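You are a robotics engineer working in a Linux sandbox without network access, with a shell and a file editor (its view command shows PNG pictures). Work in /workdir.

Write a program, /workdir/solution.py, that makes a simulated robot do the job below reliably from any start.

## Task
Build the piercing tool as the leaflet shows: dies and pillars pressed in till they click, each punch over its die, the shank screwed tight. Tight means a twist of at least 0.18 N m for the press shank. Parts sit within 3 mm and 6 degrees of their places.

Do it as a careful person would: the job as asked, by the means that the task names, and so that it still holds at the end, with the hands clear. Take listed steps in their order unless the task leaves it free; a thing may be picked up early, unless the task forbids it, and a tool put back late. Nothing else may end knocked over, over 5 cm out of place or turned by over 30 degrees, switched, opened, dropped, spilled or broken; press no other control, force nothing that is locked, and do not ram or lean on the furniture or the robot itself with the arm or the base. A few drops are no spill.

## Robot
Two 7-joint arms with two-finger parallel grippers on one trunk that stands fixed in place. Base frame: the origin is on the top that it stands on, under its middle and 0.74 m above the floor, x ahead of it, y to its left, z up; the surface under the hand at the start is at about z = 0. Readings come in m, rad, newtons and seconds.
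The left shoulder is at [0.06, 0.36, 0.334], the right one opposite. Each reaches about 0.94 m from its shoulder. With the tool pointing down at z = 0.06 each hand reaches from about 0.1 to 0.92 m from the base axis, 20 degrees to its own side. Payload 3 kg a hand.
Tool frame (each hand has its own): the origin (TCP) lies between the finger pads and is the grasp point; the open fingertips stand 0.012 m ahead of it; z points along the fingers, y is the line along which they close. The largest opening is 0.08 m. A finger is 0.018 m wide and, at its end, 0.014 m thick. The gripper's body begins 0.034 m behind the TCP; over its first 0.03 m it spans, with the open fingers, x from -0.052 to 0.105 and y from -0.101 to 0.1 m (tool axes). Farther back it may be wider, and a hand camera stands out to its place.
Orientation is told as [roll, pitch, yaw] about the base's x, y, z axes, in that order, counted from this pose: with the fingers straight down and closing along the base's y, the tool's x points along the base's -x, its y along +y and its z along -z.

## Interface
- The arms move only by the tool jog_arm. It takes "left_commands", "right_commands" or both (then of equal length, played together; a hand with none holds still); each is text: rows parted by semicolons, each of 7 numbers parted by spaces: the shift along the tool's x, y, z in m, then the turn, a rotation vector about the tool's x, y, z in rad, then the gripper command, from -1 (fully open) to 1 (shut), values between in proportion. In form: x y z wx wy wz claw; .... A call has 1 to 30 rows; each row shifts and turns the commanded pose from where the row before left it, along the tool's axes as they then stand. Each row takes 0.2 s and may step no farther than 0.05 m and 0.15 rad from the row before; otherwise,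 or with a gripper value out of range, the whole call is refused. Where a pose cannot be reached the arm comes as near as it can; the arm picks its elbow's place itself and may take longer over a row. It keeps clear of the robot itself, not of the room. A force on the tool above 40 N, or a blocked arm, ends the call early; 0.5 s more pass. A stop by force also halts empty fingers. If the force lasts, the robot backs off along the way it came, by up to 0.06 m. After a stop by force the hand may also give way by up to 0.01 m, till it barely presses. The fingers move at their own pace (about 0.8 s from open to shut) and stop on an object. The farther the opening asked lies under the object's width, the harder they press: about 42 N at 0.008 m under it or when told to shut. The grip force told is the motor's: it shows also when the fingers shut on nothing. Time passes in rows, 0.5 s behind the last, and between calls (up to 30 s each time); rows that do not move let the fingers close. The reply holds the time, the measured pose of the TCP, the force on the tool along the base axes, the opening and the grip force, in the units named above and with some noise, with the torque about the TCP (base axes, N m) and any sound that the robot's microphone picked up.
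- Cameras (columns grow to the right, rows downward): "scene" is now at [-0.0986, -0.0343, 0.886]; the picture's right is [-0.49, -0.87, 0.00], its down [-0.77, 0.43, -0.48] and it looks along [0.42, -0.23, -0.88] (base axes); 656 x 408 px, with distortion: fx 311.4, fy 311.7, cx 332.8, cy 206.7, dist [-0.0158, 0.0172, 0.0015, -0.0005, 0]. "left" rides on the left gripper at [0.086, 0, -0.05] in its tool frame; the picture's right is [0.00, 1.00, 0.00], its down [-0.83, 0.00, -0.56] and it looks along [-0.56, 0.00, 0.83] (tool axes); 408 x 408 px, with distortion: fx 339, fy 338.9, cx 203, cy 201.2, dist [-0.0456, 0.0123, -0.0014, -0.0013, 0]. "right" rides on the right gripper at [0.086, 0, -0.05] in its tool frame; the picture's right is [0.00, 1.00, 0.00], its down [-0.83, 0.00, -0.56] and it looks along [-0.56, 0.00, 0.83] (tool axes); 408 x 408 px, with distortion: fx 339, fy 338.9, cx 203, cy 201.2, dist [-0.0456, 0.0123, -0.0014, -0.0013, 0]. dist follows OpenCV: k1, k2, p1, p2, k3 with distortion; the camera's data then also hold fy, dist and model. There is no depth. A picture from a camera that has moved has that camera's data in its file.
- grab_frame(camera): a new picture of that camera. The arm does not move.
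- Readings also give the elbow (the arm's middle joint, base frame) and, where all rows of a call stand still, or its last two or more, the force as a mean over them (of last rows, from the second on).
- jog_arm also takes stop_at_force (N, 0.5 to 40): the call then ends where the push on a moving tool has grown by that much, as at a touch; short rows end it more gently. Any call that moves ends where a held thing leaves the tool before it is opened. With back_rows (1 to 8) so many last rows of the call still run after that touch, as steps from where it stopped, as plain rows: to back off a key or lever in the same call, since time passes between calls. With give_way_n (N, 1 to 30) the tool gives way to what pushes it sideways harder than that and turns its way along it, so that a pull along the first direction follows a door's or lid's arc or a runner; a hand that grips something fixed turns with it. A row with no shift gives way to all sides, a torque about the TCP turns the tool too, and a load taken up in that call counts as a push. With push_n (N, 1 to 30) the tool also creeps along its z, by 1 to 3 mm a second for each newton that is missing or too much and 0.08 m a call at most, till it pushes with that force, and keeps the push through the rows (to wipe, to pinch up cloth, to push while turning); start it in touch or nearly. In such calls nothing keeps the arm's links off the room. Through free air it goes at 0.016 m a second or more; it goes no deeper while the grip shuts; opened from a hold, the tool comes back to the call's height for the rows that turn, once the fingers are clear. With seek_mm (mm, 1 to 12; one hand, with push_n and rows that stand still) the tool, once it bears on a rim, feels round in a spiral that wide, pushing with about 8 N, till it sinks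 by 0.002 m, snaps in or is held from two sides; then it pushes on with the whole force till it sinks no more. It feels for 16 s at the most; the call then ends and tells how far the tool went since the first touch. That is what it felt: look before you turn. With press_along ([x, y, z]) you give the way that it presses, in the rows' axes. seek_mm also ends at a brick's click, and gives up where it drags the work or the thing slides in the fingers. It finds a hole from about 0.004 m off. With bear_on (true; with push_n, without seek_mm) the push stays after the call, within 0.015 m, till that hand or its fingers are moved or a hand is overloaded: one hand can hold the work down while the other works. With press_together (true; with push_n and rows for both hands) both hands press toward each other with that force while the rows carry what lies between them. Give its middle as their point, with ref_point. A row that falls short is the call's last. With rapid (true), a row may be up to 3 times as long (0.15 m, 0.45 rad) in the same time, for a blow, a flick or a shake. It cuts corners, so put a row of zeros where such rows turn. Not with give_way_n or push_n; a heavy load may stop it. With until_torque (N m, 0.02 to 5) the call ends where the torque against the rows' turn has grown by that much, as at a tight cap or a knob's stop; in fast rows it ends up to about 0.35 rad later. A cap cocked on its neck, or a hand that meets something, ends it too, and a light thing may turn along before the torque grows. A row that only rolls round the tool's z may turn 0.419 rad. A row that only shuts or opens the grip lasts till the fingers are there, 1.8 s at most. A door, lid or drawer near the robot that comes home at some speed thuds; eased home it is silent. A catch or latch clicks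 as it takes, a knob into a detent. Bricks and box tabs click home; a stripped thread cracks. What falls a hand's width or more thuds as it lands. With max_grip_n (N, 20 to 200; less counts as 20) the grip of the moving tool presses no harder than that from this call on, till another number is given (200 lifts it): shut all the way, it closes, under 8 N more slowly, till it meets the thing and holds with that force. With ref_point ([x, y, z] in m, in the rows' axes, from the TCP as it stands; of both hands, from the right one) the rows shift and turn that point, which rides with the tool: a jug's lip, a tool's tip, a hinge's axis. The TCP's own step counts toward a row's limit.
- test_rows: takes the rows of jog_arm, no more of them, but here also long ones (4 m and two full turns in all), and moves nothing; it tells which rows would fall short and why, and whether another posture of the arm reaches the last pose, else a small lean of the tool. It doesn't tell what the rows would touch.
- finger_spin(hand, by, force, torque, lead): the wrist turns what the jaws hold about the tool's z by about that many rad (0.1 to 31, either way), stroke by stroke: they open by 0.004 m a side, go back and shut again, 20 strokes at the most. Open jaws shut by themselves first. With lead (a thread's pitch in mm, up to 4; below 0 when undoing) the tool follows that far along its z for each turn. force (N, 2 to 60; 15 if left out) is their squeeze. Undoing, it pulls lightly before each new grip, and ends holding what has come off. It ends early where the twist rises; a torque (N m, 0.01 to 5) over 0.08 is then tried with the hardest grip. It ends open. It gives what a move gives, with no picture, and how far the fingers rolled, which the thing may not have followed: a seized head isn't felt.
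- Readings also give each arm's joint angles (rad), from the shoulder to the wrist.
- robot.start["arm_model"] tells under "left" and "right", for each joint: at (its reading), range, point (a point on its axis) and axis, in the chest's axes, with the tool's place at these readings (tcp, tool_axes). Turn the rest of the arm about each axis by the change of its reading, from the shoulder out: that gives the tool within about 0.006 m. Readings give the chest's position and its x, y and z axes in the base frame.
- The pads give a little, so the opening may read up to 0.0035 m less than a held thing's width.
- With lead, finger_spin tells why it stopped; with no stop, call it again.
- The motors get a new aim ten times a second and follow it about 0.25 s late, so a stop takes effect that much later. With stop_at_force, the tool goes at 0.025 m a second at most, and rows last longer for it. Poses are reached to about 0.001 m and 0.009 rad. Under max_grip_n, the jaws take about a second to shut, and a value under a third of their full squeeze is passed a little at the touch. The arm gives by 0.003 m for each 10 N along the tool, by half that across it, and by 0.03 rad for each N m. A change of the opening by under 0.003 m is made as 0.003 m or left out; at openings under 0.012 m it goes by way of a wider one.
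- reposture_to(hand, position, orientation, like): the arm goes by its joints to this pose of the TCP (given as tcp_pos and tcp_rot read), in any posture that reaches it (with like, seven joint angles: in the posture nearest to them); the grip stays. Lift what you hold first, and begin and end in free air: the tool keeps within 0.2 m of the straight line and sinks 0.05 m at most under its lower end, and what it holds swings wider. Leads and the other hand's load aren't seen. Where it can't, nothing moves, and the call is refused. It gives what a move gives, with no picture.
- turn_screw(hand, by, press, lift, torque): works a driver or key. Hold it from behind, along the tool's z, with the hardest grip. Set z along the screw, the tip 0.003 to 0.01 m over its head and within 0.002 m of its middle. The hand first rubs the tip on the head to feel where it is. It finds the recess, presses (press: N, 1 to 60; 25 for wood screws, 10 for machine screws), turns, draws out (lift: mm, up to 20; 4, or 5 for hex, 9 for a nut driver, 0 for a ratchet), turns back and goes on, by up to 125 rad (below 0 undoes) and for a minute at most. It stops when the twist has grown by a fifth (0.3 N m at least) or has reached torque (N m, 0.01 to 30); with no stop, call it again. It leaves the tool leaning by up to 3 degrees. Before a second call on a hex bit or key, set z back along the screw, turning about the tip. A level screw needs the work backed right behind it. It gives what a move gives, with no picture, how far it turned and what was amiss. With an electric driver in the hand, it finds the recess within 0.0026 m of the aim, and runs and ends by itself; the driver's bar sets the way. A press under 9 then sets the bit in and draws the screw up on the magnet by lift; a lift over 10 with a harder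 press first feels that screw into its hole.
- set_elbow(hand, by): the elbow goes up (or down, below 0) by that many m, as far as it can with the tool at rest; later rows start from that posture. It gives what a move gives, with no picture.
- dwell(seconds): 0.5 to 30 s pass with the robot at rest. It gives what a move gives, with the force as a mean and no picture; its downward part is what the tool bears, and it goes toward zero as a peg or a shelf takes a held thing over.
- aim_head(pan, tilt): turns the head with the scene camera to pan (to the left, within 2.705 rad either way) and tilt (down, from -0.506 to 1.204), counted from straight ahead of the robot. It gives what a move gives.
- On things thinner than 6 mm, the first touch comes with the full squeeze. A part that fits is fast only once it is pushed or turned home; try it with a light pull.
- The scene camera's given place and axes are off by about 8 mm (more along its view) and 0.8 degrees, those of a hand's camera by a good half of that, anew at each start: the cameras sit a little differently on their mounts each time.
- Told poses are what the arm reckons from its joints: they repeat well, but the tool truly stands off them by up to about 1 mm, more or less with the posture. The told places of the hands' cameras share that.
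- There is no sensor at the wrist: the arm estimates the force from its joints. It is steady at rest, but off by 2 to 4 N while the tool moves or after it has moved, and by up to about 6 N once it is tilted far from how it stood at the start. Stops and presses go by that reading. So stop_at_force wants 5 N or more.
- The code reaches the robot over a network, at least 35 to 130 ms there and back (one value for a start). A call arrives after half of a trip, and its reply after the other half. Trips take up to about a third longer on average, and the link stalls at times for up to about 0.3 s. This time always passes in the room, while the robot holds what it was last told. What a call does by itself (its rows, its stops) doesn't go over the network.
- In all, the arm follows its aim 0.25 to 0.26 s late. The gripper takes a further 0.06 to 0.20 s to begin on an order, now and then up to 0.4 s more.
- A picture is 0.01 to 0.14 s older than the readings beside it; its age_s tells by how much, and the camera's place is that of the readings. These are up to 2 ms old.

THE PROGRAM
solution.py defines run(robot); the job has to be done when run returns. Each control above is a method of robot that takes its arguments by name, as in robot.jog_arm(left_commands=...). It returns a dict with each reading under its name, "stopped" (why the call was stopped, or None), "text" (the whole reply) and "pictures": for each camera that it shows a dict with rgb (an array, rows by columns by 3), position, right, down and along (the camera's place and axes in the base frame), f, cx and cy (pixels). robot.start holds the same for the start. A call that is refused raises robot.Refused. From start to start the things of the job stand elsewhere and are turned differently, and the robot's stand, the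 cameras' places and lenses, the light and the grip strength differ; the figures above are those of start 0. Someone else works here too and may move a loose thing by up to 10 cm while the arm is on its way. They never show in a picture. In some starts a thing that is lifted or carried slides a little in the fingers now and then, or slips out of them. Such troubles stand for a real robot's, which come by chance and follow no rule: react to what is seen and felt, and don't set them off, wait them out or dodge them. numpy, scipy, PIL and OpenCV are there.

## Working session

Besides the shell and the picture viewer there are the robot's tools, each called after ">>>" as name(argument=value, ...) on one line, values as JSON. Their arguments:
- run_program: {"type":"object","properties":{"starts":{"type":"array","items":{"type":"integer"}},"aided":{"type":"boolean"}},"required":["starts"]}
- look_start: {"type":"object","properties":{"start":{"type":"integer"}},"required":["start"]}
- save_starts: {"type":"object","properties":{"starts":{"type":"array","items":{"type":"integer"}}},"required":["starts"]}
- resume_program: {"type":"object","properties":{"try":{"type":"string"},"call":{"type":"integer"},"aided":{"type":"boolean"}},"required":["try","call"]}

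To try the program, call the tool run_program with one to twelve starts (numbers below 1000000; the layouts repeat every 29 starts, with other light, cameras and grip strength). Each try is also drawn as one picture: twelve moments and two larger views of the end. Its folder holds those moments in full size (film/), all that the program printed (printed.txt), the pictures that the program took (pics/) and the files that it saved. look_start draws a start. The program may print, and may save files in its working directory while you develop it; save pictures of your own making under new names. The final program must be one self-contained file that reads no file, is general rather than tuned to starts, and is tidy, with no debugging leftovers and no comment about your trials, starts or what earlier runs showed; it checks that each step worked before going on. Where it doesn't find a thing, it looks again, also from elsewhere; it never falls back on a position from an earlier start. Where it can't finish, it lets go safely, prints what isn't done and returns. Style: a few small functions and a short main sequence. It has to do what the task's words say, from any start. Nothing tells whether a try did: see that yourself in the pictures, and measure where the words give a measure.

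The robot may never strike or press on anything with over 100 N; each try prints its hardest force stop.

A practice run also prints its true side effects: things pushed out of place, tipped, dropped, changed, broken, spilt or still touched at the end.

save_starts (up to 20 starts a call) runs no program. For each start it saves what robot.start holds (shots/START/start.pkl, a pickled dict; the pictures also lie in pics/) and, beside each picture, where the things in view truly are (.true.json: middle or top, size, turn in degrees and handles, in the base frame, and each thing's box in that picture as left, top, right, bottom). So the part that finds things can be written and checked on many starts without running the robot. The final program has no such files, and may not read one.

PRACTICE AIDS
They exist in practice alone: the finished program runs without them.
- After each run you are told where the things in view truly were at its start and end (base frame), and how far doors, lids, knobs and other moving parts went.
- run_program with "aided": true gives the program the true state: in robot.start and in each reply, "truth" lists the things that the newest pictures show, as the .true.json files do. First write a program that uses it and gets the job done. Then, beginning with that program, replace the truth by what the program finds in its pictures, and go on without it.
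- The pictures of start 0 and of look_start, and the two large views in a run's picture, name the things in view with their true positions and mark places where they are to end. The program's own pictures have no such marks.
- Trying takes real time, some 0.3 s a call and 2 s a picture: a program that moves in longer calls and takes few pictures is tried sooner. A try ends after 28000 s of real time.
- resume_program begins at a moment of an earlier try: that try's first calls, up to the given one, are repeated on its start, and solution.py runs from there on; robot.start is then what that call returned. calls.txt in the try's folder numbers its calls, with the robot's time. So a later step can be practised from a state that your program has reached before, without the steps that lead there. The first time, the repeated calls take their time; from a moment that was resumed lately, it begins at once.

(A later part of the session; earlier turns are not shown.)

```bash
cd /workdir; cat src/40_rig.py src/50_planning.py
```

```text
# ---------------------------------------------------------------- moving the robot

TRAVEL_FLOOR = 0.10  # nothing but the leaflet and the growing tool stands higher


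class Rig:
    """The robot, the fixed frame round it, and the loose things on the top, of which some are built in."""

    def __init__(self, robot):
        self.robot, self.reply = robot, robot.start
        self.arms = [Arm(name, robot.start) for name in ("left", "right")]
        self.frame = [Thing("mast foot", np.eye(4)), MAST]
        self.frame += [Thing(kind, pose_of(arm.shoulder * [1, 1, 0])) for arm in self.arms for kind in ("arm base", "flange")]
        self.things, self.built, self.floor = [], [], 0.27
        self.fast = False  # whether the step's part has clicked, or got tight
        self.strayed = False  # whether the growing tool has to be found again
        self.tried, self.doubted = [], []  # the reaches made in this step, and things that were not as thought
        self.barred = []  # the reaches in which the robot stopped short of itself
        self.lost = np.array([0.4, 0, 0])  # where the step's part was last known to be
        self.dice = np.random.default_rng(0)

    @property
    def host(self):
        """The shoe or, once it is on, the punch plate: what takes the next part."""
        return [thing for thing in self.built if thing.kind in ("shoe", "punch plate")][-1]

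    def other(self, arm):
        return self.arms[arm is self.arms[0]]

    def around(self, *left_out):
        return [thing for thing in self.frame + self.things if thing not in left_out]

    def loose(self, *kinds):
        return [thing for thing in self.things if thing.kind in kinds and thing not in self.built]

    def without(self, *left_out):
        """A likeness of the rig, to plan with, in which these things are gone."""
        bare = copy(self)
        bare.things = [thing for thing in self.things if thing not in left_out]
        return bare

    def call(self, control, **arguments):
        """Calls a control, takes in the readings, checks the hold, and tells why the call was stopped."""
        try:
            self.reply = getattr(self.robot, control)(**arguments)
        except self.robot.Refused as refusal:
            raise Refusal(f"{control} was refused: {refusal}") from None
        for arm in self.arms:
            arm.read(self.reply)
        self.fast |= "snap" in str(self.reply.get("heard"))
        for arm in (arm for arm in self.arms if arm.load and arm.opening < 0.004):
            kind, arm.load, arm.aim, self.lost = arm.load.kind, None, arm.pose, arm.pose[:3, 3]
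            raise Trouble(f"the {kind} slipped out")
        return self.reply["stopped"]

    def jog(self, arm, rows, **options):
        text = ";".join(" ".join(f"{value:.5f}" for value in (*row, arm.claw)) for row in rows)
        return self.call("jog_arm", **{f"{arm.name}_commands": text}, **options)

    def grip(self, arm, opening):
        if (claw := max(1 - opening / 0.04, -1)) != arm.claw:
            arm.claw = claw
            self.jog(arm, [np.zeros(6)])

    def slide(self, arm, pose, step=0.02, **options):
        """Moves the tool straight to a pose; tells whether it got there."""
        change = inv(arm.aim) @ pose
        shift, turn = change[:3, 3], Rotation.from_matrix(change[:3, :3]).as_rotvec()
        count = int(max(norm(shift) / step, norm(turn) / 0.08)) + 1
        rows = [(*Rotation.from_rotvec(-turn * i / count).apply(shift / count), *turn / count) for i in range(count)]
        stopped = any(self.jog(arm, rows[first:first + 30], **options) for first in range(0, count, 30))
        if stopped:
            pose = arm.aim @ nudge(np.r_[shift, turn] * (inv(arm.aim) @ arm.pose)[:3, 3].dot(shift) / shift.dot(shift))
        miss = arm.pose[:3, 3] - pose[:3, 3]
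        arm.aim = arm.pose if norm(miss) > 0.004 else pose_of(0.2 * miss * (not options)) @ pose
        return not stopped and norm(miss) < 0.004

    def lift(self, arm, height):
        if height > arm.aim[2, 3] + MM:
            self.slide(arm, raised(arm.aim, height - arm.aim[2, 3]), 0.012)

    def swing(self, arm, before, joints, splits=3):
        """Goes on to a nearby posture by the joints or, where the robot finds that too tight, in straight bits."""
        place, axes = arm.links(joints)[-1]
        try:
            reached = not self.call("reposture_to", hand=arm.name, position=place.tolist(), like=joints.tolist(),
                                    orientation=Rotation.from_matrix(axes @ DOWN).as_euler("xyz").tolist())
            arm.aim = pose_of(place, axes) if reached else arm.pose
        except Refusal:
            if splits and abs(joints - before).max() > 0.25:
                self.swing(arm, before, (before + joints) / 2, splits - 1)
                return self.swing(arm, (before + joints) / 2, joints, splits - 1)
            reached = self.slide(arm, pose_of(place, axes), 0.005, stop_at_force=15)
        if not reached:
            raise Trouble(f"the {arm.name} arm did not get through")

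    def travel(self, arm, goal):
        """Goes to a posture by a way above all loose things, with the other arm parked."""
        def room(joints):
            tip, balls = placed(arm.tip_balls(), *arm.links(joints)[-1]), arm.balls(joints)
            hand, whole = np.concatenate([tip, balls[6]], -2), np.concatenate([tip, *balls[2:]], -2)
            loose = np.minimum(gap_to_things(hand, self.things), lowest(whole) - self.floor) * 1.6
            return np.min([arm.room(joints, self.frame, other), gap_to_things(tip, self.frame), loose], axis=0)

        other = np.vstack(self.other(arm).balls(self.other(arm).joints))
        path = find_path(arm.joints, goal, room, arm.limits, self.dice)
        if path is None:
            raise Trouble(f"there is no way for the {arm.name} arm")
        for a, b in pairwise(path):
            for leg in pairwise(np.linspace(a, b, int((abs(b - a) / [1, 1, 1, 1, 1.5, 1.5, 3]).max()) + 2)):
                self.swing(arm, *leg)

    def park(self, arm, away_from):
        goal = arm.parked(away_from)
        if abs(goal - arm.joints).max() > 0.3:
            self.travel(arm, goal)

    def go(self, arm, posture):
        """Takes the other arm aside if it is in the way, then travels."""
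        other, goal = self.other(arm), arm.links(posture)[-1][0]
        way = np.concatenate(arm.balls(np.linspace(arm.joints, posture, 12))[2:], -2)
        gaps, parked = (gap_between(way, np.vstack(other.balls(joints))) for joints in (other.joints, other.parked(goal)))
        if (np.minimum(parked, 0.1 if arm.load else 0.2) - gaps).max() > 0.015:
            if gaps[0] < 0.09:
                self.park(arm, other.shoulder)
            self.park(other, goal)
        self.travel(arm, posture)

    def approach(self, reach, opening):
        """Opens the fingers so far and goes to the posture over a reach."""
        self.tried.append(reach)
        self.grip(reach.arm, opening)
        self.go(reach.arm, reach.posture)

    def nearest(self, place):
        return min(self.arms, key=lambda arm: norm(arm.pose[:3, 3] - place))

    def stance(self, arm, poses, start=None):
        """The cost and the posture, at the first of the tool poses, of best passing from a start through them all."""
        joints = np.array([arm.postures(pose) for pose in poses])
        with np.errstate(invalid="ignore"):
            slack = arm.slack(joints).min(0)
            usable = (slack > 0.03) & (abs(np.diff(joints, axis=0)).max((0, 2), initial=0) < 1.2)
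        if not usable.any():
            return np.inf, None
        joints, slack, other = joints[:, usable], slack[usable], self.other(arm)
        room = arm.room(joints, self.frame, np.vstack(other.balls(other.parked(poses[0][:3, 3])))).min(0)
        cost = 2 * lack(slack, 0.03, 0.4) + 5 * lack(room, 0.008, 0.07) + 0.1 * (joints[0][:, [2, 4]] ** 2).sum(1)
        cost += 0.08 * norm(joints[0] - arm.joints, axis=1) if start is None else 0.2 * norm((joints[0] - start)[:, :6], axis=1) ** 2
        return cost.min(), joints[0, cost.argmin()]

    def look(self, arm):
        self.call("dwell", seconds=0.5)
        return View(self.robot.grab_frame(camera=arm.name)["pictures"][arm.name], arm)


def lack(value, least, ample):
    """0 for an ample value, rising to 1 at the least that will do, and endless below it."""
    return np.where(value < least, np.inf, np.maximum((ample - value) / (ample - least), 0) ** 2)


# ---------------------------------------------------------------- choosing grips

GRIPS = {  # the TCP's height over a part's foot (mm)
    "large die": 20, "small die": 20, "pillar": 84, "collar": 14.5, "stripper": 14, "spring": 23,
    "punch plate": 30, "large punch": 63, "small punch": 63, "shank": 21}
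SLANTS = (0, 0.25, -0.25, 0.5, -0.5, 0.75, 1)  # above 0, the camera's side of the hand is up


@dataclass(order=True)
class Reach:
    """A way for an arm to come straight down to a tool pose from a posture above it."""
    cost: float = np.inf
    arm: Arm = field(default=None, compare=False)
    tool: np.ndarray = field(default=None, compare=False)
    posture: np.ndarray = field(default=None, compare=False)


@dataclass(order=True)
class Carry:
    """A way to take a part, with the tool at grip in the part's frame, and to put it elsewhere."""
    cost: float = np.inf
    part: Thing = field(default=None, compare=False)
    grip: np.ndarray = field(default=None, compare=False)
    take: Reach = None
    put: Reach = None

    @property
    def goal(self):
        return self.put.tool @ inv(self.grip)


def hang_of(kind):
    """How far under the TCP a held part may reach; a plate's end may swing down."""
    return GRIPS[kind] * MM + 0.6 * SHAPES[kind].solids[0][1] * (not SHAPES[kind].round)


def above(tool, hang):
    """The pose over a tool pose at which something that hangs so far under the TCP can travel."""
    return raised(tool, max(0.025, TRAVEL_FLOOR + 0.025 + hang - tool[2, 3]))


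def crowding(arm, tools, things, opening, hang):
    """The cost of each tool pose for lack of room for the hand, the fingers and the camera's sight."""
    places, axes = tools[:, None, :3, 3] + np.outer([0, 0.015, 0.03], UP), tools[:, None, :3, :3]
    sight = np.c_[np.linspace(arm.camera[:3, 3], [0.025, 0, 0.6 * hang], 8), np.zeros(8)]
    hand, fingers, sight = (placed(balls, places, axes) for balls in (LINK_BALLS[6], finger_balls(opening), sight))
    return (3 * lack(np.minimum(gap_to_things(hand, things), lowest(hand)).min(1), 0.001, 0.012)
            + 3 * lack(np.minimum(gap_to_things(fingers, things), lowest(fingers) + 0.001).min(1), 0.001, 0.004)
            + (gap_to_things(sight, things)[:, 2] < 0.008))


def repeats(rig, arm, tools):
    """The cost of each tool pose for having been tried before in this step, or for having proved out of reach."""
    def like(reaches, weights):
        return sum(norm((tools - each.tool)[:, :3] * weights, axis=(1, 2)) < 0.7 for each in reaches if each.arm is arm)

    return 4 * like(rig.tried, [1, 1, 1, 20]) + 12 * like(rig.barred, [0, 0, 4, 20]) + np.zeros(len(tools))


def best_reach(rig, arm, options, things, opening, hang=0.015, limit=np.inf, start=None):
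    """The cheapest of the options (cost, tool pose) under a limit."""
    costs, tools = (np.array(column) for column in zip(*options))
    slants, best = np.arccos(np.clip(-tools[:, 2, 2], -1, 1)), Reach()
    costs = costs + 2.5 * slants + crowding(arm, tools, things, opening, hang) + repeats(rig, arm, tools)
    for i in np.argsort(costs):
        if costs[i] < min(best.cost - 0.1, limit):
            cost, posture = rig.stance(arm, [above(tools[i], hang), tools[i]], start)
            best = min(best, Reach(costs[i] + cost, arm, tools[i], posture))
    return best


def turned(kind, pose):
    """A thing's pose, and all those that look the same."""
    thing = Thing(kind, pose)
    ends = [pose, thing.reversed][:1 + (thing.lying and len(thing.shape.solids) == 1)]
    return [end @ pose_of(axes=rot_z(turn)) for end in ends for turn in (TURNS if thing.shape.round else [0])]


def grip_at(aside, height, turn, slant):
    """The tool's pose in a part's frame, with the TCP at a height and set back so far from the part's axis (mm)."""
    return pose_of(axes=rot_z(turn)) @ pose_of((aside * np.sign(slant) * MM, 0, height * MM), rot_y(slant) @ DOWN)


def grips(part, slants=SLANTS):
    turns = {"stripper": TURNS[::12], "punch plate": TURNS[::2]}.get(part.kind, [0])
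    return [grip_at(0, GRIPS[part.kind] + 6 * abs(slant), turn, slant) for slant in slants for turn in turns]


def relay_grips(part):
    """Lists of grips for moving a part that stands; one hard by an arm's base goes ever nearer the pads' corners."""
    height = min(GRIPS[part.kind] + 6, part.shape.height / MM + 1)
    return [grips(part)] + [[grip_at(aside, height + higher, 0, slant) for slant in (-0.53, -0.6, -0.7, 1, 1.15)]
                            for aside, higher in ((5, 0), (9, 0), (13.5, 4)) if part.shape.round]


def lying_grips(part):
    """Lists of grips for a part that has fallen over: as it is to stand, near either end, and by both ends."""
    def grip(height, slant):
        return grip_at(15 - apply(rest, UP * height * MM)[2] / MM, height, 0, slant)

    rest, length = resting(part.kind, TOPPLED[part.kind][1]), float(part.shape.height / MM)
    ways = [[grip(height, slant) for slant in (0.6, 0.82, 1.07, 1.32, 1.57, 1.82, 2.07, -0.7, -0.9)]
            for height in [TOPPLED[part.kind][0]] + [20] * (length > 50) + [80] * (length > 90)]
    return ways + [[grip(length / 2, np.pi / 2) @ pose_of(axes=rot_z(turn)) for turn in TURNS[6::12]]]


def span(part, grip):
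    """The width between the pads in a grip."""
    height = grip[2, 3] - 0.003
    solid = min(part.shape.solids, key=lambda solid: max(solid[5] - height, height - solid[6]))
    return part.shape.height if abs(grip[2, 1]) > 0.7 else 2 * solid[2]


def plan_take(rig, arm, part, grip, things, limit=np.inf):
    options, opening = [(0, pose @ grip) for pose in turned(part.kind, part.pose)], span(part, grip) + 0.014
    return best_reach(rig, arm, options, things, opening, hang_of(part.kind), limit) if opening < 0.08 else Reach()


def awkwardness(rig, part, things):
    """The cost of the best plain grip on a part among these things."""
    cost = np.inf
    for grip, arm in product(grips(part), rig.arms):
        cost = min(cost, plan_take(rig, arm, part, grip, things, cost).cost)
    return cost


def plan_carry(rig, part, goals, ways, limit=np.inf):
    """The best way, under a limit, to take a part by one of the grips to one of the goals (cost, pose)."""
    best, hang, things = Carry(), hang_of(part.kind), rig.around(part)
    for grip, arm in product(ways, rig.arms):
        take = plan_take(rig, arm, part, grip, things, limit)
        if take.cost < limit:
            puts = [(extra, pose @ grip) for extra, goal in goals for pose in turned(part.kind, goal)]
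            put = best_reach(rig, arm, puts, things, span(part, grip) + 0.008, hang, limit - take.cost, take.posture)
            if take.cost + put.cost < limit:
                best = Carry(limit := take.cost + put.cost, part, grip, take, put)
    return best


def clearance(rig, part, pose):
    """How far a part at that pose would stand from everything else."""
    return min(thing.distance(apply(pose, rims(part.kind)[::5, :3])).min() for thing in rig.around(part))


def free_spots(rig, part, lying=False, arm=None):
    """Costs and poses for putting a part down in the open, near the shoe and in an arm's reach; the best first."""
    spots, places = [], np.mgrid[0.16:0.62:0.04, -0.52:0.53:0.04, :1].reshape(3, -1).T
    rest = resting(part.kind, TOPPLED[part.kind][1]) if lying else np.eye(4)
    for place, turn in product(places, TURNS[::3] if Thing(part.kind, rest).headed else [0]):
        if 0.1 < (way := norm(place - rig.built[0].place)) < 0.35 and (not arm or norm(place - arm.shoulder) < 0.75):
            pose = pose_of(place, rot_z(turn)) @ rest
            spots.append((4 * lack(clearance(rig, part, pose), 0.015, 0.09) + 2 * way, pose))
    return [spot for spot in sorted(spots, key=lambda spot: spot[0]) if spot[0] < np.inf]


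def plan_relay(rig, part, goals, slants, limit=np.inf):
    """The best way, under a limit, to take a part to a spot from which it can go on to one of the goals."""
    def onward(pose):
        twin = Thing(part.kind, pose)
        return plan_carry(rig.without(part), twin, goals, grips(twin, slants), limit).cost

    spots = []
    for arm in rig.arms:
        rated = ((cost + onward(pose), pose) for cost, pose in free_spots(rig, part, arm=arm)[:30:2])
        spots += islice((spot for spot in rated if spot[0] < np.inf), 4)
    if part.lying:
        places = free_spots(rig, part, True)[:24:2]
        choices = [(spots, lying_grips(part)[0])] + [(places, ways) for ways in lying_grips(part)]
    else:
        choices = [(spots, ways) for ways in relay_grips(part)]
    for places, ways in choices:
        if places and ((best := plan_carry(rig, part, places, ways, limit)).part or limit < np.inf):
            return best
    return Carry()


def plan_riddance(rig, arm):
    """The best reach for putting down what a hand holds: as it is held or else, come what may, with the hand upright."""
    part, grip = arm.load, inv(arm.load.pose)
    lying = Thing(part.kind, arm.pose @ part.pose).lying and part.kind in TOPPLED
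    spots = [(cost, pose) for cost, spot in free_spots(rig, part, lying, arm)[:60] for pose in turned(part.kind, spot)]
    for options in ([(cost, pose @ grip) for cost, pose in spots],
                    [(cost, pose_of([*pose[:2, 3], 0.014], rot_z(turn) @ DOWN))
                     for cost, pose in spots[::8] for turn in TURNS[::6]]):
        if (reach := best_reach(rig, arm, options, rig.around(), arm.opening + 0.01, hang_of(part.kind))).arm:
            return reach
    raise Trouble(f"there is nowhere to put the {part.kind}")


def plan_touch(rig, part, opening=0, offsets=(0,)):
    """The best reach for setting the fingertips on a part's top, at one of these offsets from its middle."""
    along = part.pose[:3, 2 * part.lying] * [1, 1, 0]
    options = [(5.5 * abs(slant) + 40 * abs(offset),
                pose_of([*part.middle[:2], part.top] + along * offset, rot_z(turn) @ rot_y(slant) @ DOWN)
                @ pose_of((0.006 * np.sign(slant), 0, -0.012))) for offset, turn, slant in product(offsets, TURNS, SLANTS)]
    reach = min((best_reach(rig, arm, options, rig.around(part), opening) for arm in rig.arms),
                key=lambda reach: reach.cost + (2 * norm(reach.arm.pose[:3, 3] - part.place) if reach.arm else 0))
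    if reach.arm is None:
        raise Trouble(f"no hand reaches the top of the {part.kind}")
    return reach


def plan_drag(rig, part, reach):
    """The shift that takes a part, under the fingertips, to where it is best gripped."""
    def cost(shift):
        twin, tool = Thing(part.kind, pose_of(shift) @ part.pose), pose_of(shift) @ reach.tool
        gap = min(clearance(rig, part, pose_of(shift * share) @ part.pose) for share in (0.4, 0.7, 1))
        hand = crowding(reach.arm, np.array([tool]), things, 0, 0.015)[0]
        if gap < min(0.008, clearance(rig, part, part.pose) + 0.002) or hand + rig.stance(reach.arm, [reach.tool, tool])[0] == np.inf:
            return np.inf
        base = min(norm((arm.shoulder - twin.place)[:2]) for arm in rig.arms)
        return hand + lack(gap, -0.01, 0.04) + min(awkwardness(rig, twin, things), 20) - 20 * base

    things = rig.around(part)
    shifts = [rot_z(turn)[:, 0] * length for turn in TURNS for length in (0.05, 0.1)]
    costs = [cost(shift) for shift in shifts]
    if min(costs) == np.inf:
        raise Trouble(f"the {part.kind} is hemmed in")
    return shifts[np.argmin(costs)]
```

```bash
cd /workdir; cat src/60_looking.py src/70_handling.py
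```

```text
# ---------------------------------------------------------------- looking about

KIT = {"shoe": 1, "holder": 1, "large die": 1, "small die": 1, "pillar": 2, "collar": 2, "stripper": 1, "spring": 2,
       "punch plate": 1, "large punch": 1, "small punch": 1, "shank": 1}
LOOKOUTS = [(0.33, 0.5), (0.62, 0.45), (0.55, 0.15), (0.33, 0.22), (0.12, 0.14), (0.3, -0.05)]  # the left arm's


def look_at(rig, arm, place, distance, tilt=0, turns=TURNS[::2]):
    """A list with one view of a place, at a tilt from straight down; empty if the arm can't get there."""
    back = nudge([0, 0, 0, -tilt, 0, 0]) @ pose_of(-UP * distance) @ inv(arm.camera)
    tools, best = np.array([pose_of(place, rot_z(turn) @ DOWN) @ back for turn in turns]), Reach()
    for tool, extra in zip(tools, repeats(rig, arm, tools)):
        cost, posture = rig.stance(arm, [tool])
        best = min(best, Reach(cost + extra, arm, tool, posture))
    with suppress(Trouble):
        if best.arm:
            rig.tried.append(best)
            rig.go(arm, best.posture)
            return [rig.look(arm)]
    return []


def look_closely(rig, place, *how):
    """The same with the nearer arm, or else with the other."""
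    arm = rig.nearest(place)
    return look_at(rig, arm, place, *how) or look_at(rig, rig.other(arm), place, *how)


def look_everywhere(rig, offset=(0, 0)):
    return [view for arm in rig.arms for x, y in LOOKOUTS + np.array(offset)
            for view in look_at(rig, arm, (x, y * np.sign(arm.shoulder[1]), 0), 0.48)]


def missing(rig):
    known = [thing.kind for thing in rig.things] + [arm.load.kind for arm in rig.arms if arm.load]
    return [kind for kind, count in KIT.items() if known.count(kind) < count]


def take_stock(rig, views, fallen=False):
    """Adds those of the missing things that the views show, but for what has twice proved wrong."""
    def add(thing):
        if thing.kind in missing(rig) and sum(alike(thing, each) for each in rig.doubted) < 2:
            rig.things.append(thing)

    for thing in find(views, {"holder"} & set(missing(rig)), rig.around()):
        add(thing)
    for holder, (x, _) in product([thing for thing in rig.things if thing.kind == "holder"], SHAPES["holder"].holes):
        pillar = Thing("pillar", holder.pose @ pose_of((x * MM, 0, 0.005)))
        aside = [view for view in views if norm((view.eye - pillar.place)[:2]) > 0.08]
        if not any(alike(pillar, thing) for thing in rig.things) and support(aside, [pillar], rig.around()) > SEEN:
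            add(pillar)
    for thing in find(views, missing(rig), rig.around(), fallen):
        add(thing)


def doubt(rig, thing):
    """Forgets a thing that is not as thought; if it stands in the holder, that and the other pillar too."""
    base = next((each for each in rig.things if each.kind == "holder" and each.distance(thing.place) < 0), thing)
    rig.things = [each for each in rig.things if each is not base and base.distance(each.place) >= 0]
    rig.doubted.append(thing)
    rig.lost = thing.place


def survey(rig):
    """Raises both hands, then finds the leaflet, the cameras' errors and the kit."""
    for arm in rig.arms:
        rig.lift(arm, 0.4)
    for arm in sorted(rig.arms, key=lambda arm: -abs(arm.pose[1, 3])):
        rig.park(arm, np.array([0.4, 0, 0]))
    views = look_everywhere(rig)
    leaflet, far_side = find_leaflet(views)
    rig.frame += [leaflet, far_side]
    calibrate(views, find(views, ["shoe", "punch plate", "holder"], rig.frame), rig.frame)
    align(views, [Body([leaflet], [0.015, 0.015, 0, 0, 0, 0.04])], reaches=(16, 10, 6, 3))
    take_stock(rig, views)
    if missing(rig):
        take_stock(rig, views + look_everywhere(rig, (0.06, 0.07)))
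    rig.floor, rig.built = TRAVEL_FLOOR, [thing for thing in rig.things if thing.kind == "shoe"]


def look_round(rig, near):
    """Ever more views, never twice from the same side: first over a place, then round it, then everywhere."""
    turn = rig.dice.uniform(0, 2 * np.pi)
    for offset in [0.02 * rot_z(turn)[:, 0], *0.12 * rot_z(turn + TURNS[::8])[..., 0]]:
        yield look_closely(rig, near * [1, 1, 0] + offset, 0.42)
    yield look_everywhere(rig, 0.04 * rot_z(turn)[:2, 0])


def search(rig, kind):
    """Looks till a lost part, and what it has upset, is found. At last all is told anew, in case of a mix-up."""
    def add_finds():
        known = list(rig.things)
        take_stock(rig, views, fallen=True)
        for part in [thing for thing in rig.things if thing.lying and thing not in known]:
            inspect(rig, part)

    views = []
    for more in look_round(rig, rig.lost):
        if not views:
            review(rig, more)
        views += more
        add_finds()
        if not missing(rig):
            return
    if kind in missing(rig):
        rig.things, rig.doubted = list(rig.built), []
        add_finds()
    if kind in missing(rig):
        raise Loss(f"the {kind} is nowhere to be seen")


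def inspect(rig, part):
    """Makes sure, from close by, that a fallen part is there, and how it lies."""
    views, others = look_closely(rig, part.middle, 0.24), rig.around(part)
    for sides in TURNS[[3, 4, 15, 16]], TURNS[[8, 9, 20, 21]]:
        views += look_closely(rig, part.middle, 0.26, 0.6, np.arctan2(*part.pose[1::-1, 2]) + sides)
    near = [each for each in find(views, [part.kind], others, fallen=True) if norm(each.middle - part.middle) < 0.06]
    twins = [twin for each in near[:1] + [part] for twin in tumbled(each)]
    for twin in twins if views else []:
        seek(views[0], Body([twin], [0.005, 0.005, 0, 0, 0, 0.2]), others)
        align(views, [Body([twin])], others, (5, 3))
    best = max(twins, key=lambda twin: likeness(views, twin, others))
    if likeness(views, best, others) < SEEN + 0.07:
        return doubt(rig, part)
    part.pose = best.pose
    if clearance(rig, part, part.pose) < 0.002:
        align(views, [Body([best], [0.003, 0.003, 0.008, 0.2, 0.2, 0.05])], others, (12, 8, 4, 2))
        if likeness(views, best, others) > likeness(views, part, others) + 0.08:
            part.pose = best.pose
    if part.kind == "pillar" and part.lying:
        part.pose = min(part.pose, part.reversed, key=lambda pose: sum(unrest(view, pose) for view in views))


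def review(rig, views):
    """Forgets the parts round the place of a mishap that the views no longer show where they stood."""
    for part in rig.loose(*set(GRIPS) - {"pillar"}):
        if norm((part.place - rig.lost)[:2]) < 0.15:
            seen = [spot(view, Body([copy(part)], [0.003, 0.003, 0, 0, 0, 0.03]), rig.around(part))
                    for view in views if in_view(view, [part], rig.around())]
            if max(seen, default=1) < SEEN:
                rig.things.remove(part)


def follow_tool(rig):
    """Finds the growing tool again after it has been moved."""
    host, others = rig.host, rig.around(*rig.built)
    for view in (view for views in look_round(rig, host.place) for view in views):
        fits = []
        for guess, turn in product([host, *guesses(view, host.kind, pose_of(UP * host.place[2]))], TURNS[::12]):
            change = guess.pose @ pose_of(axes=rot_z(turn)) @ inv(host.pose)
            if norm(guess.place - host.place) < 0.15 and change[0, 0] > 0:
                twins = [Thing(each.kind, change @ each.pose) for each in rig.built]
                fits.append((spot(view, Body(twins), others + twins), twins))
        seen, twins = max(fits, key=lambda fit: fit[0])
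        if seen > 0.45:
            for each, twin in zip(rig.built, twins):
                each.pose = twin.pose
            rig.strayed = False
            return
    raise Loss(f"the {host.kind} is nowhere to be seen")


def tune_camera(rig, arm):
    """Finds a camera's place on its hand closely, by turning the hand over a plate."""
    def spin(plate):
        cost, postures, other = -0.3 * (plate.kind == "shoe"), [], rig.other(arm)
        for height, rolls in ((0.24, (1.3, -0.8, -2.9)), (0.15, (-2.9, -0.8, 1.3))):
            stances = [rig.stance(arm, [pose_of(plate.place * [1, 1, 0] + UP * height, rot_z(turn) @ DOWN)])
                       for turn in TURNS[::6]]
            extra, posture = min(stances, key=lambda stance: stance[0])
            if extra == np.inf:
                return np.inf, plate, []
            cost, postures = cost + extra, postures + [np.r_[posture[:6], roll] for roll in rolls]
        room = arm.room(np.array(postures), rig.frame, np.vstack(other.balls(other.parked(plate.place))))
        return cost + lack(room.min(), 0.02, 0.06), plate, postures

    cost, plate, postures = min((spin(thing) for thing in rig.things if thing not in rig.built[1:]
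                                 and not thing.shape.round), key=lambda choice: choice[0])
    views = []
    for posture in postures if cost < np.inf else []:
        with suppress(Trouble):
            rig.go(arm, posture)
            views.append(rig.look(arm))
    if len(views) > 2:
        calibrate(views, [plate], rig.around())
        arm.tuned = True


# ---------------------------------------------------------------- handling parts

STIFFNESS = 3300  # the arm's, in N/m along the tool; twice that across it
TIGHT = 0.26  # N m, safely over the 0.18 asked for


def recheck(rig, arm, thing, play=0.005):
    """Brings a loose thing's place up to date, or forgets it if it has gone."""
    view, body = rig.look(arm), Body([thing], [play, play, 0, 0, 0, 8 * play * thing.headed])
    if spot(view, body, rig.around()) < SEEN:
        body.move(np.zeros(6))
        doubt(rig, thing)
        raise Trouble(f"the {thing.kind} is not where it was")
    if turn_about([view], thing, rig.around(), 0.06):
        raise Trouble(f"the {thing.kind} lies the other way round")


def take(rig, carry):
    """Grips a part and lifts it."""
    arm, part, width = carry.take.arm, carry.part, span(carry.part, carry.grip)
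    grip, part.pose = carry.grip, carry.take.tool @ inv(carry.grip)
    rig.approach(carry.take, width + 0.014)
    hover = arm.aim[2, 3]
    recheck(rig, arm, part)
    rig.slide(arm, raised(part.pose @ grip, part.top + 0.026 - carry.take.tool[2, 3]), 0.012)
    recheck(rig, arm, part, 0.002)
    if rig.slide(arm, part.pose @ grip, 0.005, stop_at_force=10) or norm((arm.pose - part.pose @ grip)[:3, 3]) < 0.003:
        rig.grip(arm, 0)
    elif not rig.reply["stopped"]:
        rig.barred.append(carry.take)
        raise Trouble(f"the {arm.name} arm does not get down to the {part.kind}")
    if abs(arm.opening - width) > 0.004:
        rig.grip(arm, width + 0.014)
        rig.lift(arm, hover)
        doubt(rig, part)
        raise Trouble(f"the fingers missed the {part.kind}")
    rig.things.remove(part)
    arm.load = Thing(part.kind, inv(arm.pose) @ part.pose)
    arm.load.pose[1, 3] -= arm.load.middle[1]
    rig.slide(arm, raised(arm.aim, 0.024), 0.005)
    rig.lift(arm, hover)


def see_load(arm, view):
    """The held part as the view shows it: as it was gripped, unless it has plainly slid down, or any other way."""
    fits, level = [], view.tool @ pose_of(axes=rot_y(-np.arcsin(view.tool[2, 0])))
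    for across, down, turn, handicap in ((0.0004, 0.0004, 0.006, 0), (0.0006, 0.008, 0.015, 0.05),
                                         (0.003, 0.003, 0.08, 0.1), (0.005, 0.008, 0.2, 0.12))[:3 + arm.load.shape.round]:
        part = Thing(arm.load.kind, view.tool @ arm.load.pose)
        seen = spot(view, Body([part], [across, 0.0003, down, 0.004, turn, 0.02 * part.headed], level))
        fits.append((seen - handicap, handicap, part))
    seen, handicap, part = max(fits, key=lambda fit: fit[0])
    swung = part.pose[:3, 2] @ view.tool[:3, :3] @ arm.load.pose[:3, 2] < np.cos(0.6 if part.shape.round else 0.15)
    if seen + handicap < SEEN or swung:
        raise Trouble(f"the {part.kind} can't be made out in the fingers")
    if handicap:
        arm.load.pose = inv(view.tool) @ part.pose
    return part


def see_host(rig, view, part):
    """The pose of the shoe or the plate that takes a part, as this view tells it if it shows enough of it."""
    things, others = rig.built if rig.host.kind == "shoe" else [rig.host], rig.around() + [part]
    body = Body(things, [0.004, 0.004, 0.0005, 0, 0, 0.024])
    if in_view(view, things, others) and spot(view, body, others) < SEEN:
        body.move(np.zeros(6))
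        rig.strayed = True
        raise Trouble(f"the {rig.host.kind} is not where it was")
    pose = rig.host.pose
    body.move(body.shift * [1, 1, 0, 0, 0, 1])
    return pose


def height_off(rig, kind, seat):
    """How far over its seat (in the host's frame) a part shows from the side; endless if it does not show there."""
    part = Thing(kind, rig.host.pose @ seat)
    across = np.arctan2(*rig.host.pose[1::-1, 0]) + TURNS[[-2, 0, 2, 10, 12, 14]]
    ways = (0.22, 0.7), (0.28, 0.7), (0.28, 0.95), (0.22, 0.7)
    for view in (view for way in ways for view in look_closely(rig, part.middle, *way, across)):
        home, fits = see_host(rig, view, part) @ seat, []
        for height in (0, 0.016, 0.032, 0.048):
            body = Body([Thing(kind, raised(home, height))], [0.0005, 0.0005, 0.005, 0, 0, 0])
            fits.append((spot(view, body, rig.around()) - 2 * height, height + body.shift[2]))
        if fits := [(seen, off) for seen, off in fits if seen > SEEN and off > -0.003]:
            return max(fits)[1]
    return np.inf


def line_up(rig, arm, goal, height):
    """Brings the held part by eye to a height over a goal (in the host's frame); returns the tool's pose for the goal."""
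    for _ in range(4):
        view = rig.look(arm)
        part = see_load(arm, view)
        tool = see_host(rig, view, part) @ goal @ inv(part.pose) @ view.tool
        if abs(raised(tool, height) - view.tool).max() < 0.01 and norm((tool - view.tool)[:2, 3]) < 0.002:
            break
        rig.slide(arm, raised(tool, height), 0.005, stop_at_force=10)
    return tool


def lower(rig, arm, tool):
    """Lowers the tool to a pose; tells how far over it the tool stays.

    A part that catches is twisted to and fro under a light push, which lets it slip down a chamfer.
    """
    last, tare = np.inf, arm.force
    while (left := arm.pose[2, 3] - tool[2, 3]) < last - 0.0003 and left > 0.0015:
        last = left
        if norm((arm.pose - tool)[:2, 3]) > 0.005:
            raise Trouble(f"the {arm.name} arm can't keep the {arm.load.kind} in line")
        if not rig.slide(arm, tool, 0.001, stop_at_force=8):
            place, axes = arm.aim[:3, 3] - UP * 0.002, arm.aim[:3, :3]
            for twist in np.array([1, -1, 0]) * (0.1 if arm.load.shape.round else 0.01):
                rig.slide(arm, pose_of(place, rot_z(twist) @ axes), stop_at_force=20)
            led = pose_of((arm.force - tare) * [1, 1, 0] / STIFFNESS / 2)
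            rig.slide(arm, led @ arm.aim, stop_at_force=20)
            tool = led @ tool
    return left


def insert(rig, arm, goal, depth):
    """Lowers the held part to a goal (in the host's frame), the last depth of the way in its guide."""
    for aside in np.array([(0, 0), (0, 0), (1, 0), (-1, 0), (2, 0), (-2, 0), (0, 1.2), (0, -1.2)]) * MM:
        tool = line_up(rig, arm, goal, depth + 0.018)
        tool = pose_of(tool[:3, :2] @ aside) @ tool
        rig.slide(arm, raised(tool, depth + 0.003), 0.004, stop_at_force=10)
        if lower(rig, arm, tool) < max(depth - 0.006, 0.002) or rig.fast:
            return
        rig.slide(arm, raised(arm.aim, tool[2, 3] + depth + 0.018 - arm.aim[2, 3]), 0.003)
    raise Trouble(f"the {arm.load.kind} won't go in")


def let_go(rig, arm):
    """Opens the fingers a little and raises the hand."""
    width, arm.load, rig.lost = span(arm.load, inv(arm.load.pose)), None, arm.pose[:3, 3]
    rig.grip(arm, width + 0.008)
    rig.slide(arm, raised(arm.aim, 0.02), 0.005)
    rig.lift(arm, max(0.145, arm.aim[2, 3] + 0.02))


def set_down(rig, reach):
    """Puts the held part on the top, by touch."""
    arm, part = reach.arm, Thing(reach.arm.load.kind, reach.tool @ reach.arm.load.pose)
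    part.pose = raised(part.pose, -part.bottom)
    rig.approach(reach, 0)
    view = rig.look(arm)
    with suppress(Trouble):
        see_load(arm, view)
    tool = part.pose @ inv(arm.load.pose)
    if crowding(arm, tool[None], rig.around(), arm.opening, 0)[0] == np.inf:
        tool = reach.tool
    if rig.slide(arm, raised(tool, 0.016), 0.012, stop_at_force=8):
        rig.slide(arm, raised(tool, -0.003), 0.001, stop_at_force=6)
    let_go(rig, arm)
    if part.kind in TOPPLED or not part.lying:
        rig.things.append(part)


def clear_up(rig):
    """Raises the hands, and puts aside what they still hold."""
    for arm in rig.arms:
        rig.lift(arm, TRAVEL_FLOOR + 0.025 + (hang_of(arm.load.kind) if arm.load else 0.01))
        if arm.load:
            set_down(rig, plan_riddance(rig, arm))


def touch(rig, arm, tool):
    """Sets the fingertips on what lies at a tool pose; tells whether something does."""
    return not rig.slide(arm, raised(tool, -0.004), 0.001, stop_at_force=6) and arm.pose[2, 3] < tool[2, 3] + 0.012


def drag(rig, part):
    """Draws a part that no hand can grip into the open, under the fingertips."""
    half = max(part.shape.height / 2 * part.lying, part.shape.solids[0][1])
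    reach = plan_touch(rig, part, 0, np.linspace(-1, 1, 5) * max(half - 0.012, 0))
    arm, shift, tip = reach.arm, pose_of(plan_drag(rig, part, reach)), inv(part.pose) @ reach.tool
    rig.approach(reach, 0)
    recheck(rig, arm, part)
    rig.slide(arm, raised(part.pose @ tip, 0.01), 0.012)
    if touch(rig, arm, part.pose @ tip):
        start = raised(arm.aim, -0.002)
        rig.slide(arm, start, stop_at_force=20)
        rig.slide(arm, shift @ start, 0.004, stop_at_force=20)
    rig.things.remove(part)
    rig.lost = (part.place + arm.pose[:3, 3]) / 2
    rig.lift(arm, 0.14)
    search(rig, part.kind)


def press(rig, part, most):
    """Presses down on a part with the fingertips, step by step harder, till it clicks; tells whether it was there."""
    opening = 0.019 if part.kind in ("collar", "spring") else 0
    reach = plan_touch(rig, part, opening)
    rig.approach(reach, opening)
    arm, hover = reach.arm, reach.arm.aim[2, 3]
    rig.slide(arm, raised(reach.tool, 0.016), 0.012, stop_at_force=10)
    tare, there = arm.force, touch(rig, arm, reach.tool)
    for force in np.unique(np.minimum([10, 18, 26, 33, 36, np.inf], most)) if there else []:
        shift = (arm.force - tare - UP * force) / STIFFNESS * [0.8, 0.8, 1]
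        if rig.fast or rig.jog(arm, [np.r_[shift @ arm.aim[:3, :3], 0, 0, 0]]):
            break
    arm.aim = arm.pose
    rig.lift(arm, hover)
    return there


def screw_tight(rig, arm):
    """Spins the shank down in short strokes, which hardly swing the arm, till the twist has twice shown it tight."""
    start, risen = arm.aim, 0
    for _ in range(40):
        why = rig.call("finger_spin", hand=arm.name, by=1.2, force=30, torque=TIGHT, lead=1.25)
        arm.aim, arm.claw = arm.pose, 0
        risen = risen + 1 if "rose to the torque" in str(why) else 0
        if risen == 2 or (why and not risen):
            break
        rig.slide(arm, start)
    rig.fast = risen == 2


def screw_again(rig, shank):
    """Takes hold of the shank where it stands on its stud, and screws it on."""
    reach = min(plan_take(rig, arm, shank, grips(shank, [0])[0], rig.around()) for arm in rig.arms)
    if reach.arm is None:
        raise Trouble("no hand reaches the shank")
    rig.approach(reach, 0.039)
    if rig.slide(reach.arm, reach.tool, 0.005, stop_at_force=10):
        screw_tight(rig, reach.arm)
    rig.grip(reach.arm, 0.039)
    rig.lift(reach.arm, 0.17)


def withdraw(rig):
    """Puts down what is still held and raises both hands."""
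    with suppress(Trouble):
        clear_up(rig)
    for arm in rig.arms:
        with suppress(Trouble):
            rig.park(arm, np.array([0.4, 0, 0]))
```

```bash
cd /workdir; cat src/80_job.py; cat dev/trace.py dev/build.sh dev/sum.sh dev/chk.sh dev/ed.py
```

```text
# ---------------------------------------------------------------- the job

@dataclass
class Step:
    """A part, its place along the shoe, and its foot's height as it meets its guide, is let go, and is home (mm)."""
    kind: str
    x: float
    mouth: float
    release: float
    seat: float
    fixing: str = ""


STEPS = [Step("large die", -16, 20, 14, 9, "press"), Step("small die", 16, 20, 14, 9, "press"),
         Step("pillar", -52, 20, 7, 4, "press"), Step("pillar", 52, 20, 7, 4, "press"),
         Step("collar", -52, 98, 53, 20), Step("collar", 52, 98, 53, 20),
         Step("stripper", 0, 98, 40, 32),
         Step("spring", -52, 98, 44, 42), Step("spring", 52, 98, 44, 42),
         Step("punch plate", 0, 98, 71, 70),
         Step("large punch", -16, 86, 37, 34), Step("small punch", 16, 86, 37, 34),
         Step("shank", 0, 106, 100.5, 96, "screw")]


def place_for(rig, step, height):
    """The pose of the step's part with its foot at a height (mm)."""
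    host = rig.host.pose
    return host @ pose_of((step.x * MM, 0, height * MM - host[2, 3]))


def plan_step(rig, step, parts, early=False):
    """The next carry for one of these parts, and whether it ends in the step's place or only at a better spot."""
    goals = [(0.04 * extra, place_for(rig, step, step.release + extra)) for extra in range(0, 1 if step.fixing else 21, 5)]
    slants = [0] if step.fixing == "screw" else SLANTS
    best = direct = min(Carry() if early or part.lying else plan_carry(rig, part, goals, grips(part, slants))
                        for part in parts)
    for part in parts if direct.cost > 8 else []:
        best = min(best, plan_relay(rig, part, goals, slants, best.cost - 1))
    return best, best is direct


def plan_clearing(rig, step, part):
    """The carry that takes away the nearest of the loose parts that keep the hands from a part."""
    near = [each for each in rig.loose(*GRIPS) if each is not part and each.distance(part.middle) < each.top + 0.04]
    if near and plan_step(rig.without(*near), step, [part], early=True)[0].part:
        for each in sorted(near, key=lambda each: each.distance(part.middle)):
            own = next(own for own in STEPS if own.kind == each.kind)
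            if (carry := plan_step(rig, own, [each], early=True)[0]).part:
                return carry
    return Carry()


def bring(rig, step, parts, early=False):
    """Lowers one of the parts into the step's place or, if it is early or no hand can, makes a move towards that."""
    carry, final = plan_step(rig, step, parts, early)
    if carry.part is None:
        carry, final = plan_clearing(rig, step, parts[0]), False
    if carry.part is None:
        return drag(rig, parts[0])
    arm, within = carry.take.arm, inv(rig.host.pose) @ carry.goal
    if not arm.tuned:
        tune_camera(rig, arm)
    take(rig, carry)
    if not final:
        return set_down(rig, carry.put)
    rig.approach(carry.put, 0)
    insert(rig, arm, within, step.mouth * MM - carry.goal[2, 3])
    if step.fixing == "screw":
        screw_tight(rig, arm)
    let_go(rig, arm)


def make_room(rig):
    """Moves into the open, while the shoe is still bare, what no hand could grip beside the growing tool."""
    stack = list(rig.built)
    for step in STEPS:
        for _ in range(4):
            with suppress(Trouble):
                clear_up(rig)
                if step.kind in missing(rig):
                    search(rig, step.kind)
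                parts = [part for part in rig.loose(step.kind) if awkwardness(rig, part, rig.frame + stack) == np.inf]
                if not parts:
                    break
                bring(rig, step, parts, early=True)
        stack.append(Thing(step.kind, place_for(rig, step, step.seat)))


def secure(rig, step, attempt):
    """Seeks a part that has left the fingers, in its place or else all round, and tells whether it is home."""
    seat = place_for(rig, step, step.seat)
    if norm((rig.lost - seat[:3, 3])[:2]) < 0.04:
        if step.fixing == "press":
            if rig.fast or press(rig, Thing(step.kind, seat), min(45 + 10 * attempt, 85)):
                return rig.fast
        elif (off := height_off(rig, step.kind, inv(rig.host.pose) @ seat)) < np.inf:
            if off < 0.0025 and (rig.fast or not step.fixing):
                return True
            part = Thing(step.kind, raised(seat, off))
            screw_again(rig, part) if step.fixing else press(rig, part, 15)
            return False
    search(rig, step.kind)
    return False


def fit(rig, step):
    """Builds in the step's part, taking up the work wherever a mishap has left it."""
    rig.tried, rig.fast, losses = [], False, 0
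    for attempt in range(20):
        try:
            clear_up(rig)
            if rig.strayed:
                follow_tool(rig)
            if step.kind not in missing(rig):
                bring(rig, step, rig.loose(step.kind))
            elif secure(rig, step, attempt):
                rig.built.append(Thing(step.kind, place_for(rig, step, step.seat)))
                return rig.things.append(rig.built[-1])
        except Trouble as trouble:
            print(f"{step.kind}: {trouble}")
            if (losses := losses + isinstance(trouble, Loss)) > 3:
                break
    raise Trouble(f"the {step.kind} could not be built in")


def run(robot):
    rig, left = Rig(robot), list(STEPS)
    try:
        survey(rig)
        make_room(rig)
        while left:
            fit(rig, left[0])
            left.pop(0)
    except Trouble as trouble:
        print(f"Stopped, since {trouble}. Not done: {', '.join(step.kind for step in left)}")
    withdraw(rig)


# ---- development trace (not part of the final program)
import pickle as _pickle, time as _time, re as _re, traceback as _tb
np.set_printoptions(suppress=True,linewidth=200)
_LOG=[];_RIG=[]
_OUT=open('trace.txt','w');_print=print
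def print(*a,**k):
    _print(*a,file=_OUT,flush=True)
def _wrap(owner,name,after=None,before=None):
    f=owner[name] if isinstance(owner,dict) else getattr(owner,name)
    def g(*a,**k):
        if before: before(*a,**k)
        r=f(*a,**k)
        if after: after(r,*a,**k)
        return r
    if isinstance(owner,dict): owner[name]=g
    else: setattr(owner,name,g)
_N=[0]
def _call(r,rig,control,**k):
    _N[0]+=1;rep=rig.reply
    if control=='dwell' and not rep.get('heard'): return
    arm=rig.arms[k.get('hand','left' if 'left_commands' in k else 'right')=='right']
    extra={q:v for q,v in rep.items() if not any(q.startswith(p) for p in('left','right','chest','head','text','time','truth','pictures','stops so','stopped in','hardest')) and v is not None}
    if 'stopped' in extra: extra['stopped']=_re.sub(r'; the commanded pose.*','',extra['stopped']).replace('the force on the tool changed by as much as was asked','force')
    if control=='reposture_to' and abs(arm.joints-k['like']).max()>.15: extra['OFF']=(arm.joints.round(2).tolist(),np.round(k['like'],2).tolist())
    if control=='finger_spin': extra['q']=arm.joints.round(2).tolist()
    foot=' foot %s'%((arm.pose@arm.load.pose)[:3,3]*1e3).round(1) if arm.load else ''
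    print('    #%d %s %s t%.0f'%(_N[0],control[:3],arm.name[0],rep['time']),(arm.pose[:3,3]*1e3).round(1),'F',arm.force,'w%.1f'%(arm.opening*1e3)+foot,'sl%.2f'%arm.slack(arm.joints),extra or '')
_wrap(Rig,'call',_call)
def _look(rig,arm):
    rig.call('dwell',seconds=.5);r=rig.robot.grab_frame(camera=arm.name);_N[0]+=1;v=View(r['pictures'][arm.name],arm);v.n=len(_LOG);p=dict(r['pictures'][arm.name])
    p['rgb']=cv2.imencode('.png',np.asarray(p['rgb'],np.uint8))[1]
    _LOG.append(dict(call=_N[0],h=arm.name,pic=p,tool=arm.pose.copy(),camera=arm.camera,opening=arm.opening,mount=arm.mount.copy(),truth=r.get('truth'),things=[(t.kind,t.pose.copy()) for t in rig.things],frame=[(t.kind,t.pose.copy()) for t in rig.frame],built=[rig.things.index(t) for t in rig.built if t in rig.things],load=arm.load and (arm.load.kind,arm.load.pose.copy()),spots=[]))
    return v
Rig.look=_look
def _spot(r,view,body,others=()):
    if _Q[0]: return
    print('   spot v%d'%view.n,body.things[0].kind,'%.2f'%r,(body.shift*1e3).round(1));_LOG[view.n]['spots']+=[(t.kind,t.pose.copy()) for t in body.things]
_Q=[0];_G=globals()
_wrap(_G,'spot',_spot)
def _cal(r,views,things,others):
    _Q[0]=0;print('  cal',[t.kind for t in things],{id(v.mount):(v.mount*1e3).round(1) for v in views}.values(),np.round([support([v],things[:1]) for v in views],2))
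_wrap(_G,'calibrate',_cal,lambda *a:_Q.__setitem__(0,1))
_wrap(_G,'find',lambda r,*a,**k:r and print('  find',[(t.kind,round(float(likeness(a[0],t,a[2])),2),(t.place*1e3).round().tolist(),round(float(np.degrees(np.arccos(np.clip(t.pose[2,2],-1,1)))))) for t in r]))
_wrap(_G,'take_stock',lambda r,rig,v,**k:print('  missing',missing(rig)))
_wrap(_G,'fit',None,lambda rig,step,*a:print('==',step.kind,step.x,'call',_N[0],'cpu%.0f'%_time.process_time()))
_wrap(_G,'take',None,lambda rig,c:print('  take',c.take.arm.name,c.part.kind,(c.part.place*1e3).round(1),'slant %.2f'%np.arcsin(c.take.tool[2,0]),'cost %.1f+%.1f'%(c.take.cost,c.put.cost)))
for _n in('screw_again','plan_clearing','set_down','drag','press','inspect','search','follow_tool','withdraw'): _wrap(_G,_n,None,lambda *a,n=_n:print('  >>',n,'#%d'%_N[0]))
_wrap(_G,'height_off',lambda r,*a:print('  seated %.1f'%(r*1e3)))
def _state(rig):
    return dict(arms=[{**vars(a),'load':a.load and (a.load.kind,a.load.pose)} for a in rig.arms],things=[(t.kind,t.pose) for t in rig.things],frame=[(t.kind,t.pose) for t in rig.frame],built=[rig.things.index(t) for t in rig.built if t in rig.things],rest={k:v for k,v in vars(rig).items() if k not in('arms','things','frame','built','robot','reply','tried','barred','doubted','dice')},last=_LAST[:])
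_STATES={};_LAST=[]
def _keep(key): _STATES[key]=_pickle.dumps(_state(_RIG[0]))
_wrap(Rig,'call',None,lambda rig,control,**k:_LAST.__setitem__(slice(None),[control,k]))
_wrap(Rig,'travel',None,lambda rig,arm,goal:setattr(rig,'dbg_goal',(arm.name,goal)))
_wrap(_G,'fit',None,lambda rig,*a:_N[0] in _STATES or _keep(_N[0]))
_wrap(Rig,'__init__',lambda r,rig,robot:_RIG.append(rig))
_init=Trouble.__init__
Trouble.__init__=lambda s,*a:(print('!! #%d'%_N[0],*a),_keep('T%d'%_N[0]),_init(s,*a))[2]
def _restore(rig,st):
    rig.things=[Thing(*t) for t in st['things']];rig.frame=[Thing(*t) for t in st['frame']];rig.built=[rig.things[i] for i in st['built']];vars(rig).update(st['rest']);rig.arms=[];rig.tried=[];rig.barred=[];rig.doubted=[];rig.dice=np.random.default_rng(0)
    for d in st['arms']:
        a=Arm.__new__(Arm);vars(a).update(d);a.load=a.load and Thing(*a.load);rig.arms.append(a)
def _resume(folder,call):
    st=_pickle.loads(_pickle.load(open(f'/workdir/runs/{folder}/states.pkl','rb'))[call]);_N[0]=int(str(call).strip('T'))
    def init(rig,robot):
        rig.robot,rig.reply=robot,robot.start;_restore(rig,st);_RIG.append(rig)
    Rig.__init__=init;_G['survey']=lambda rig:None;del STEPS[:len(st['built'])-1]
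_run=run
def run(robot):
    try: _run(robot)
    except Exception: print(_tb.format_exc());raise
    finally: _pickle.dump(_LOG,open('log.pkl','wb'));_pickle.dump(_STATES,open('states.pkl','wb'));print('end cpu%.0f'%_time.process_time());_OUT.close()
#!/bin/sh
cd /workdir; cat src/*.py > dev/lib.py; cat dev/lib.py "$@" > solution.py; python3 -c "import ast;ast.parse(open('solution.py').read())"
#!/bin/sh
# short account of the runs with this prefix
cd /workdir/runs; for d in $1*; do echo "--- $d"; grep -E "^!!|DROP|>> (sea|ins|dra|fol|set|pla|scr)|end cpu|leant|blocked|thud|crack|Error" $d/trace.txt | grep -v refused | sed -e 's/  */ /g' -e "s/\[[^]]*\] F \[[^]]*\]//" | cut -c1-110 | uniq | head -${2:-40} | tr '\n' ';'; echo; done
#!/bin/sh
# clicks, tightness and seats of the runs with this prefix
cd /workdir; for d in runs/$1*; do echo "$d snaps $(grep -c snap $d/trace.txt) tight $(grep -c 'rose to the torque' $d/trace.txt) seats $(grep seated $d/trace.txt | awk '{printf "%s ",$2}')"; done
def sub(f,*pairs):
    f='/workdir/src/'+f if '/' not in f else f;s=open(f).read()
    for a,b in zip(pairs[::2],pairs[1::2]):
        assert s.count(a)==1,(f,s.count(a),a)
        s=s.replace(a,b)
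    open(f,'w').write(s)
def put(f,name,text):
    "replace a top-level function/class or a method (name with 4 leading spaces)"
    import re
    f='/workdir/src/'+f;s=open(f).read();ind=name[:len(name)-len(name.lstrip())]
    m=re.search(r'^%s(def|class) %s\b.*?(?=^%s[^\s]|^[^\s]|\Z)'%(ind,name.strip(),ind),s,re.S|re.M);assert m,name
    body=m.group(0);tail=body[len(body.rstrip('\n')):]
    s=s[:m.start()]+(text.strip('\n')+tail if text.strip() else '')+s[m.end():];open(f,'w').write(s)
```

```bash
cd /workdir; awk 'length>120{print FILENAME":"FNR": "length}' src/*.py; python3 -m pyflakes dev/lib.py 2>&1 | head; ls runs | tail -8; ls runs/041_start55; sed -n '1,6p;118,124p' runs/041_start55/calls.txt | cut -c1-260; du -sh runs; df -h /workdir | tail -1
```

```text
src/10_shapes.py:123: 126
src/20_vision.py:114: 121
src/20_vision.py:163: 144
src/25_finding.py:109: 125
src/25_finding.py:130: 125
src/25_finding.py:153: 121
src/40_rig.py:13: 126
src/40_rig.py:122: 122
src/40_rig.py:149: 133
src/50_planning.py:178: 121
src/50_planning.py:195: 123
src/50_planning.py:209: 134
src/70_handling.py:48: 122
src/70_handling.py:90: 122
src/80_job.py:32: 123
python3.13: No module named pyflakes
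040_start42
040_start49
040_start50
040_start81
041_start53
041_start55
041_start80
041_start85
calls.txt
film
film.png
log.pkl
pics
printed.txt
solution.py
states.pkl
trace.txt
1 1.6 s jog_arm
2 4.0 s jog_arm
3 7.0 s reposture_to
4 10.2 s reposture_to
5 13.4 s reposture_to
6 16.0 s reposture_to
118 235.0 s reposture_to
119 241.0 s jog_arm
120 244.8 s jog_arm
121 251.4 s jog_arm
122 253.3 s jog_arm
123 254.1 s jog_arm
124 255.1 s jog_arm
3.5G	runs
/dev/vda        252G  5.0G   77G   7% /
```

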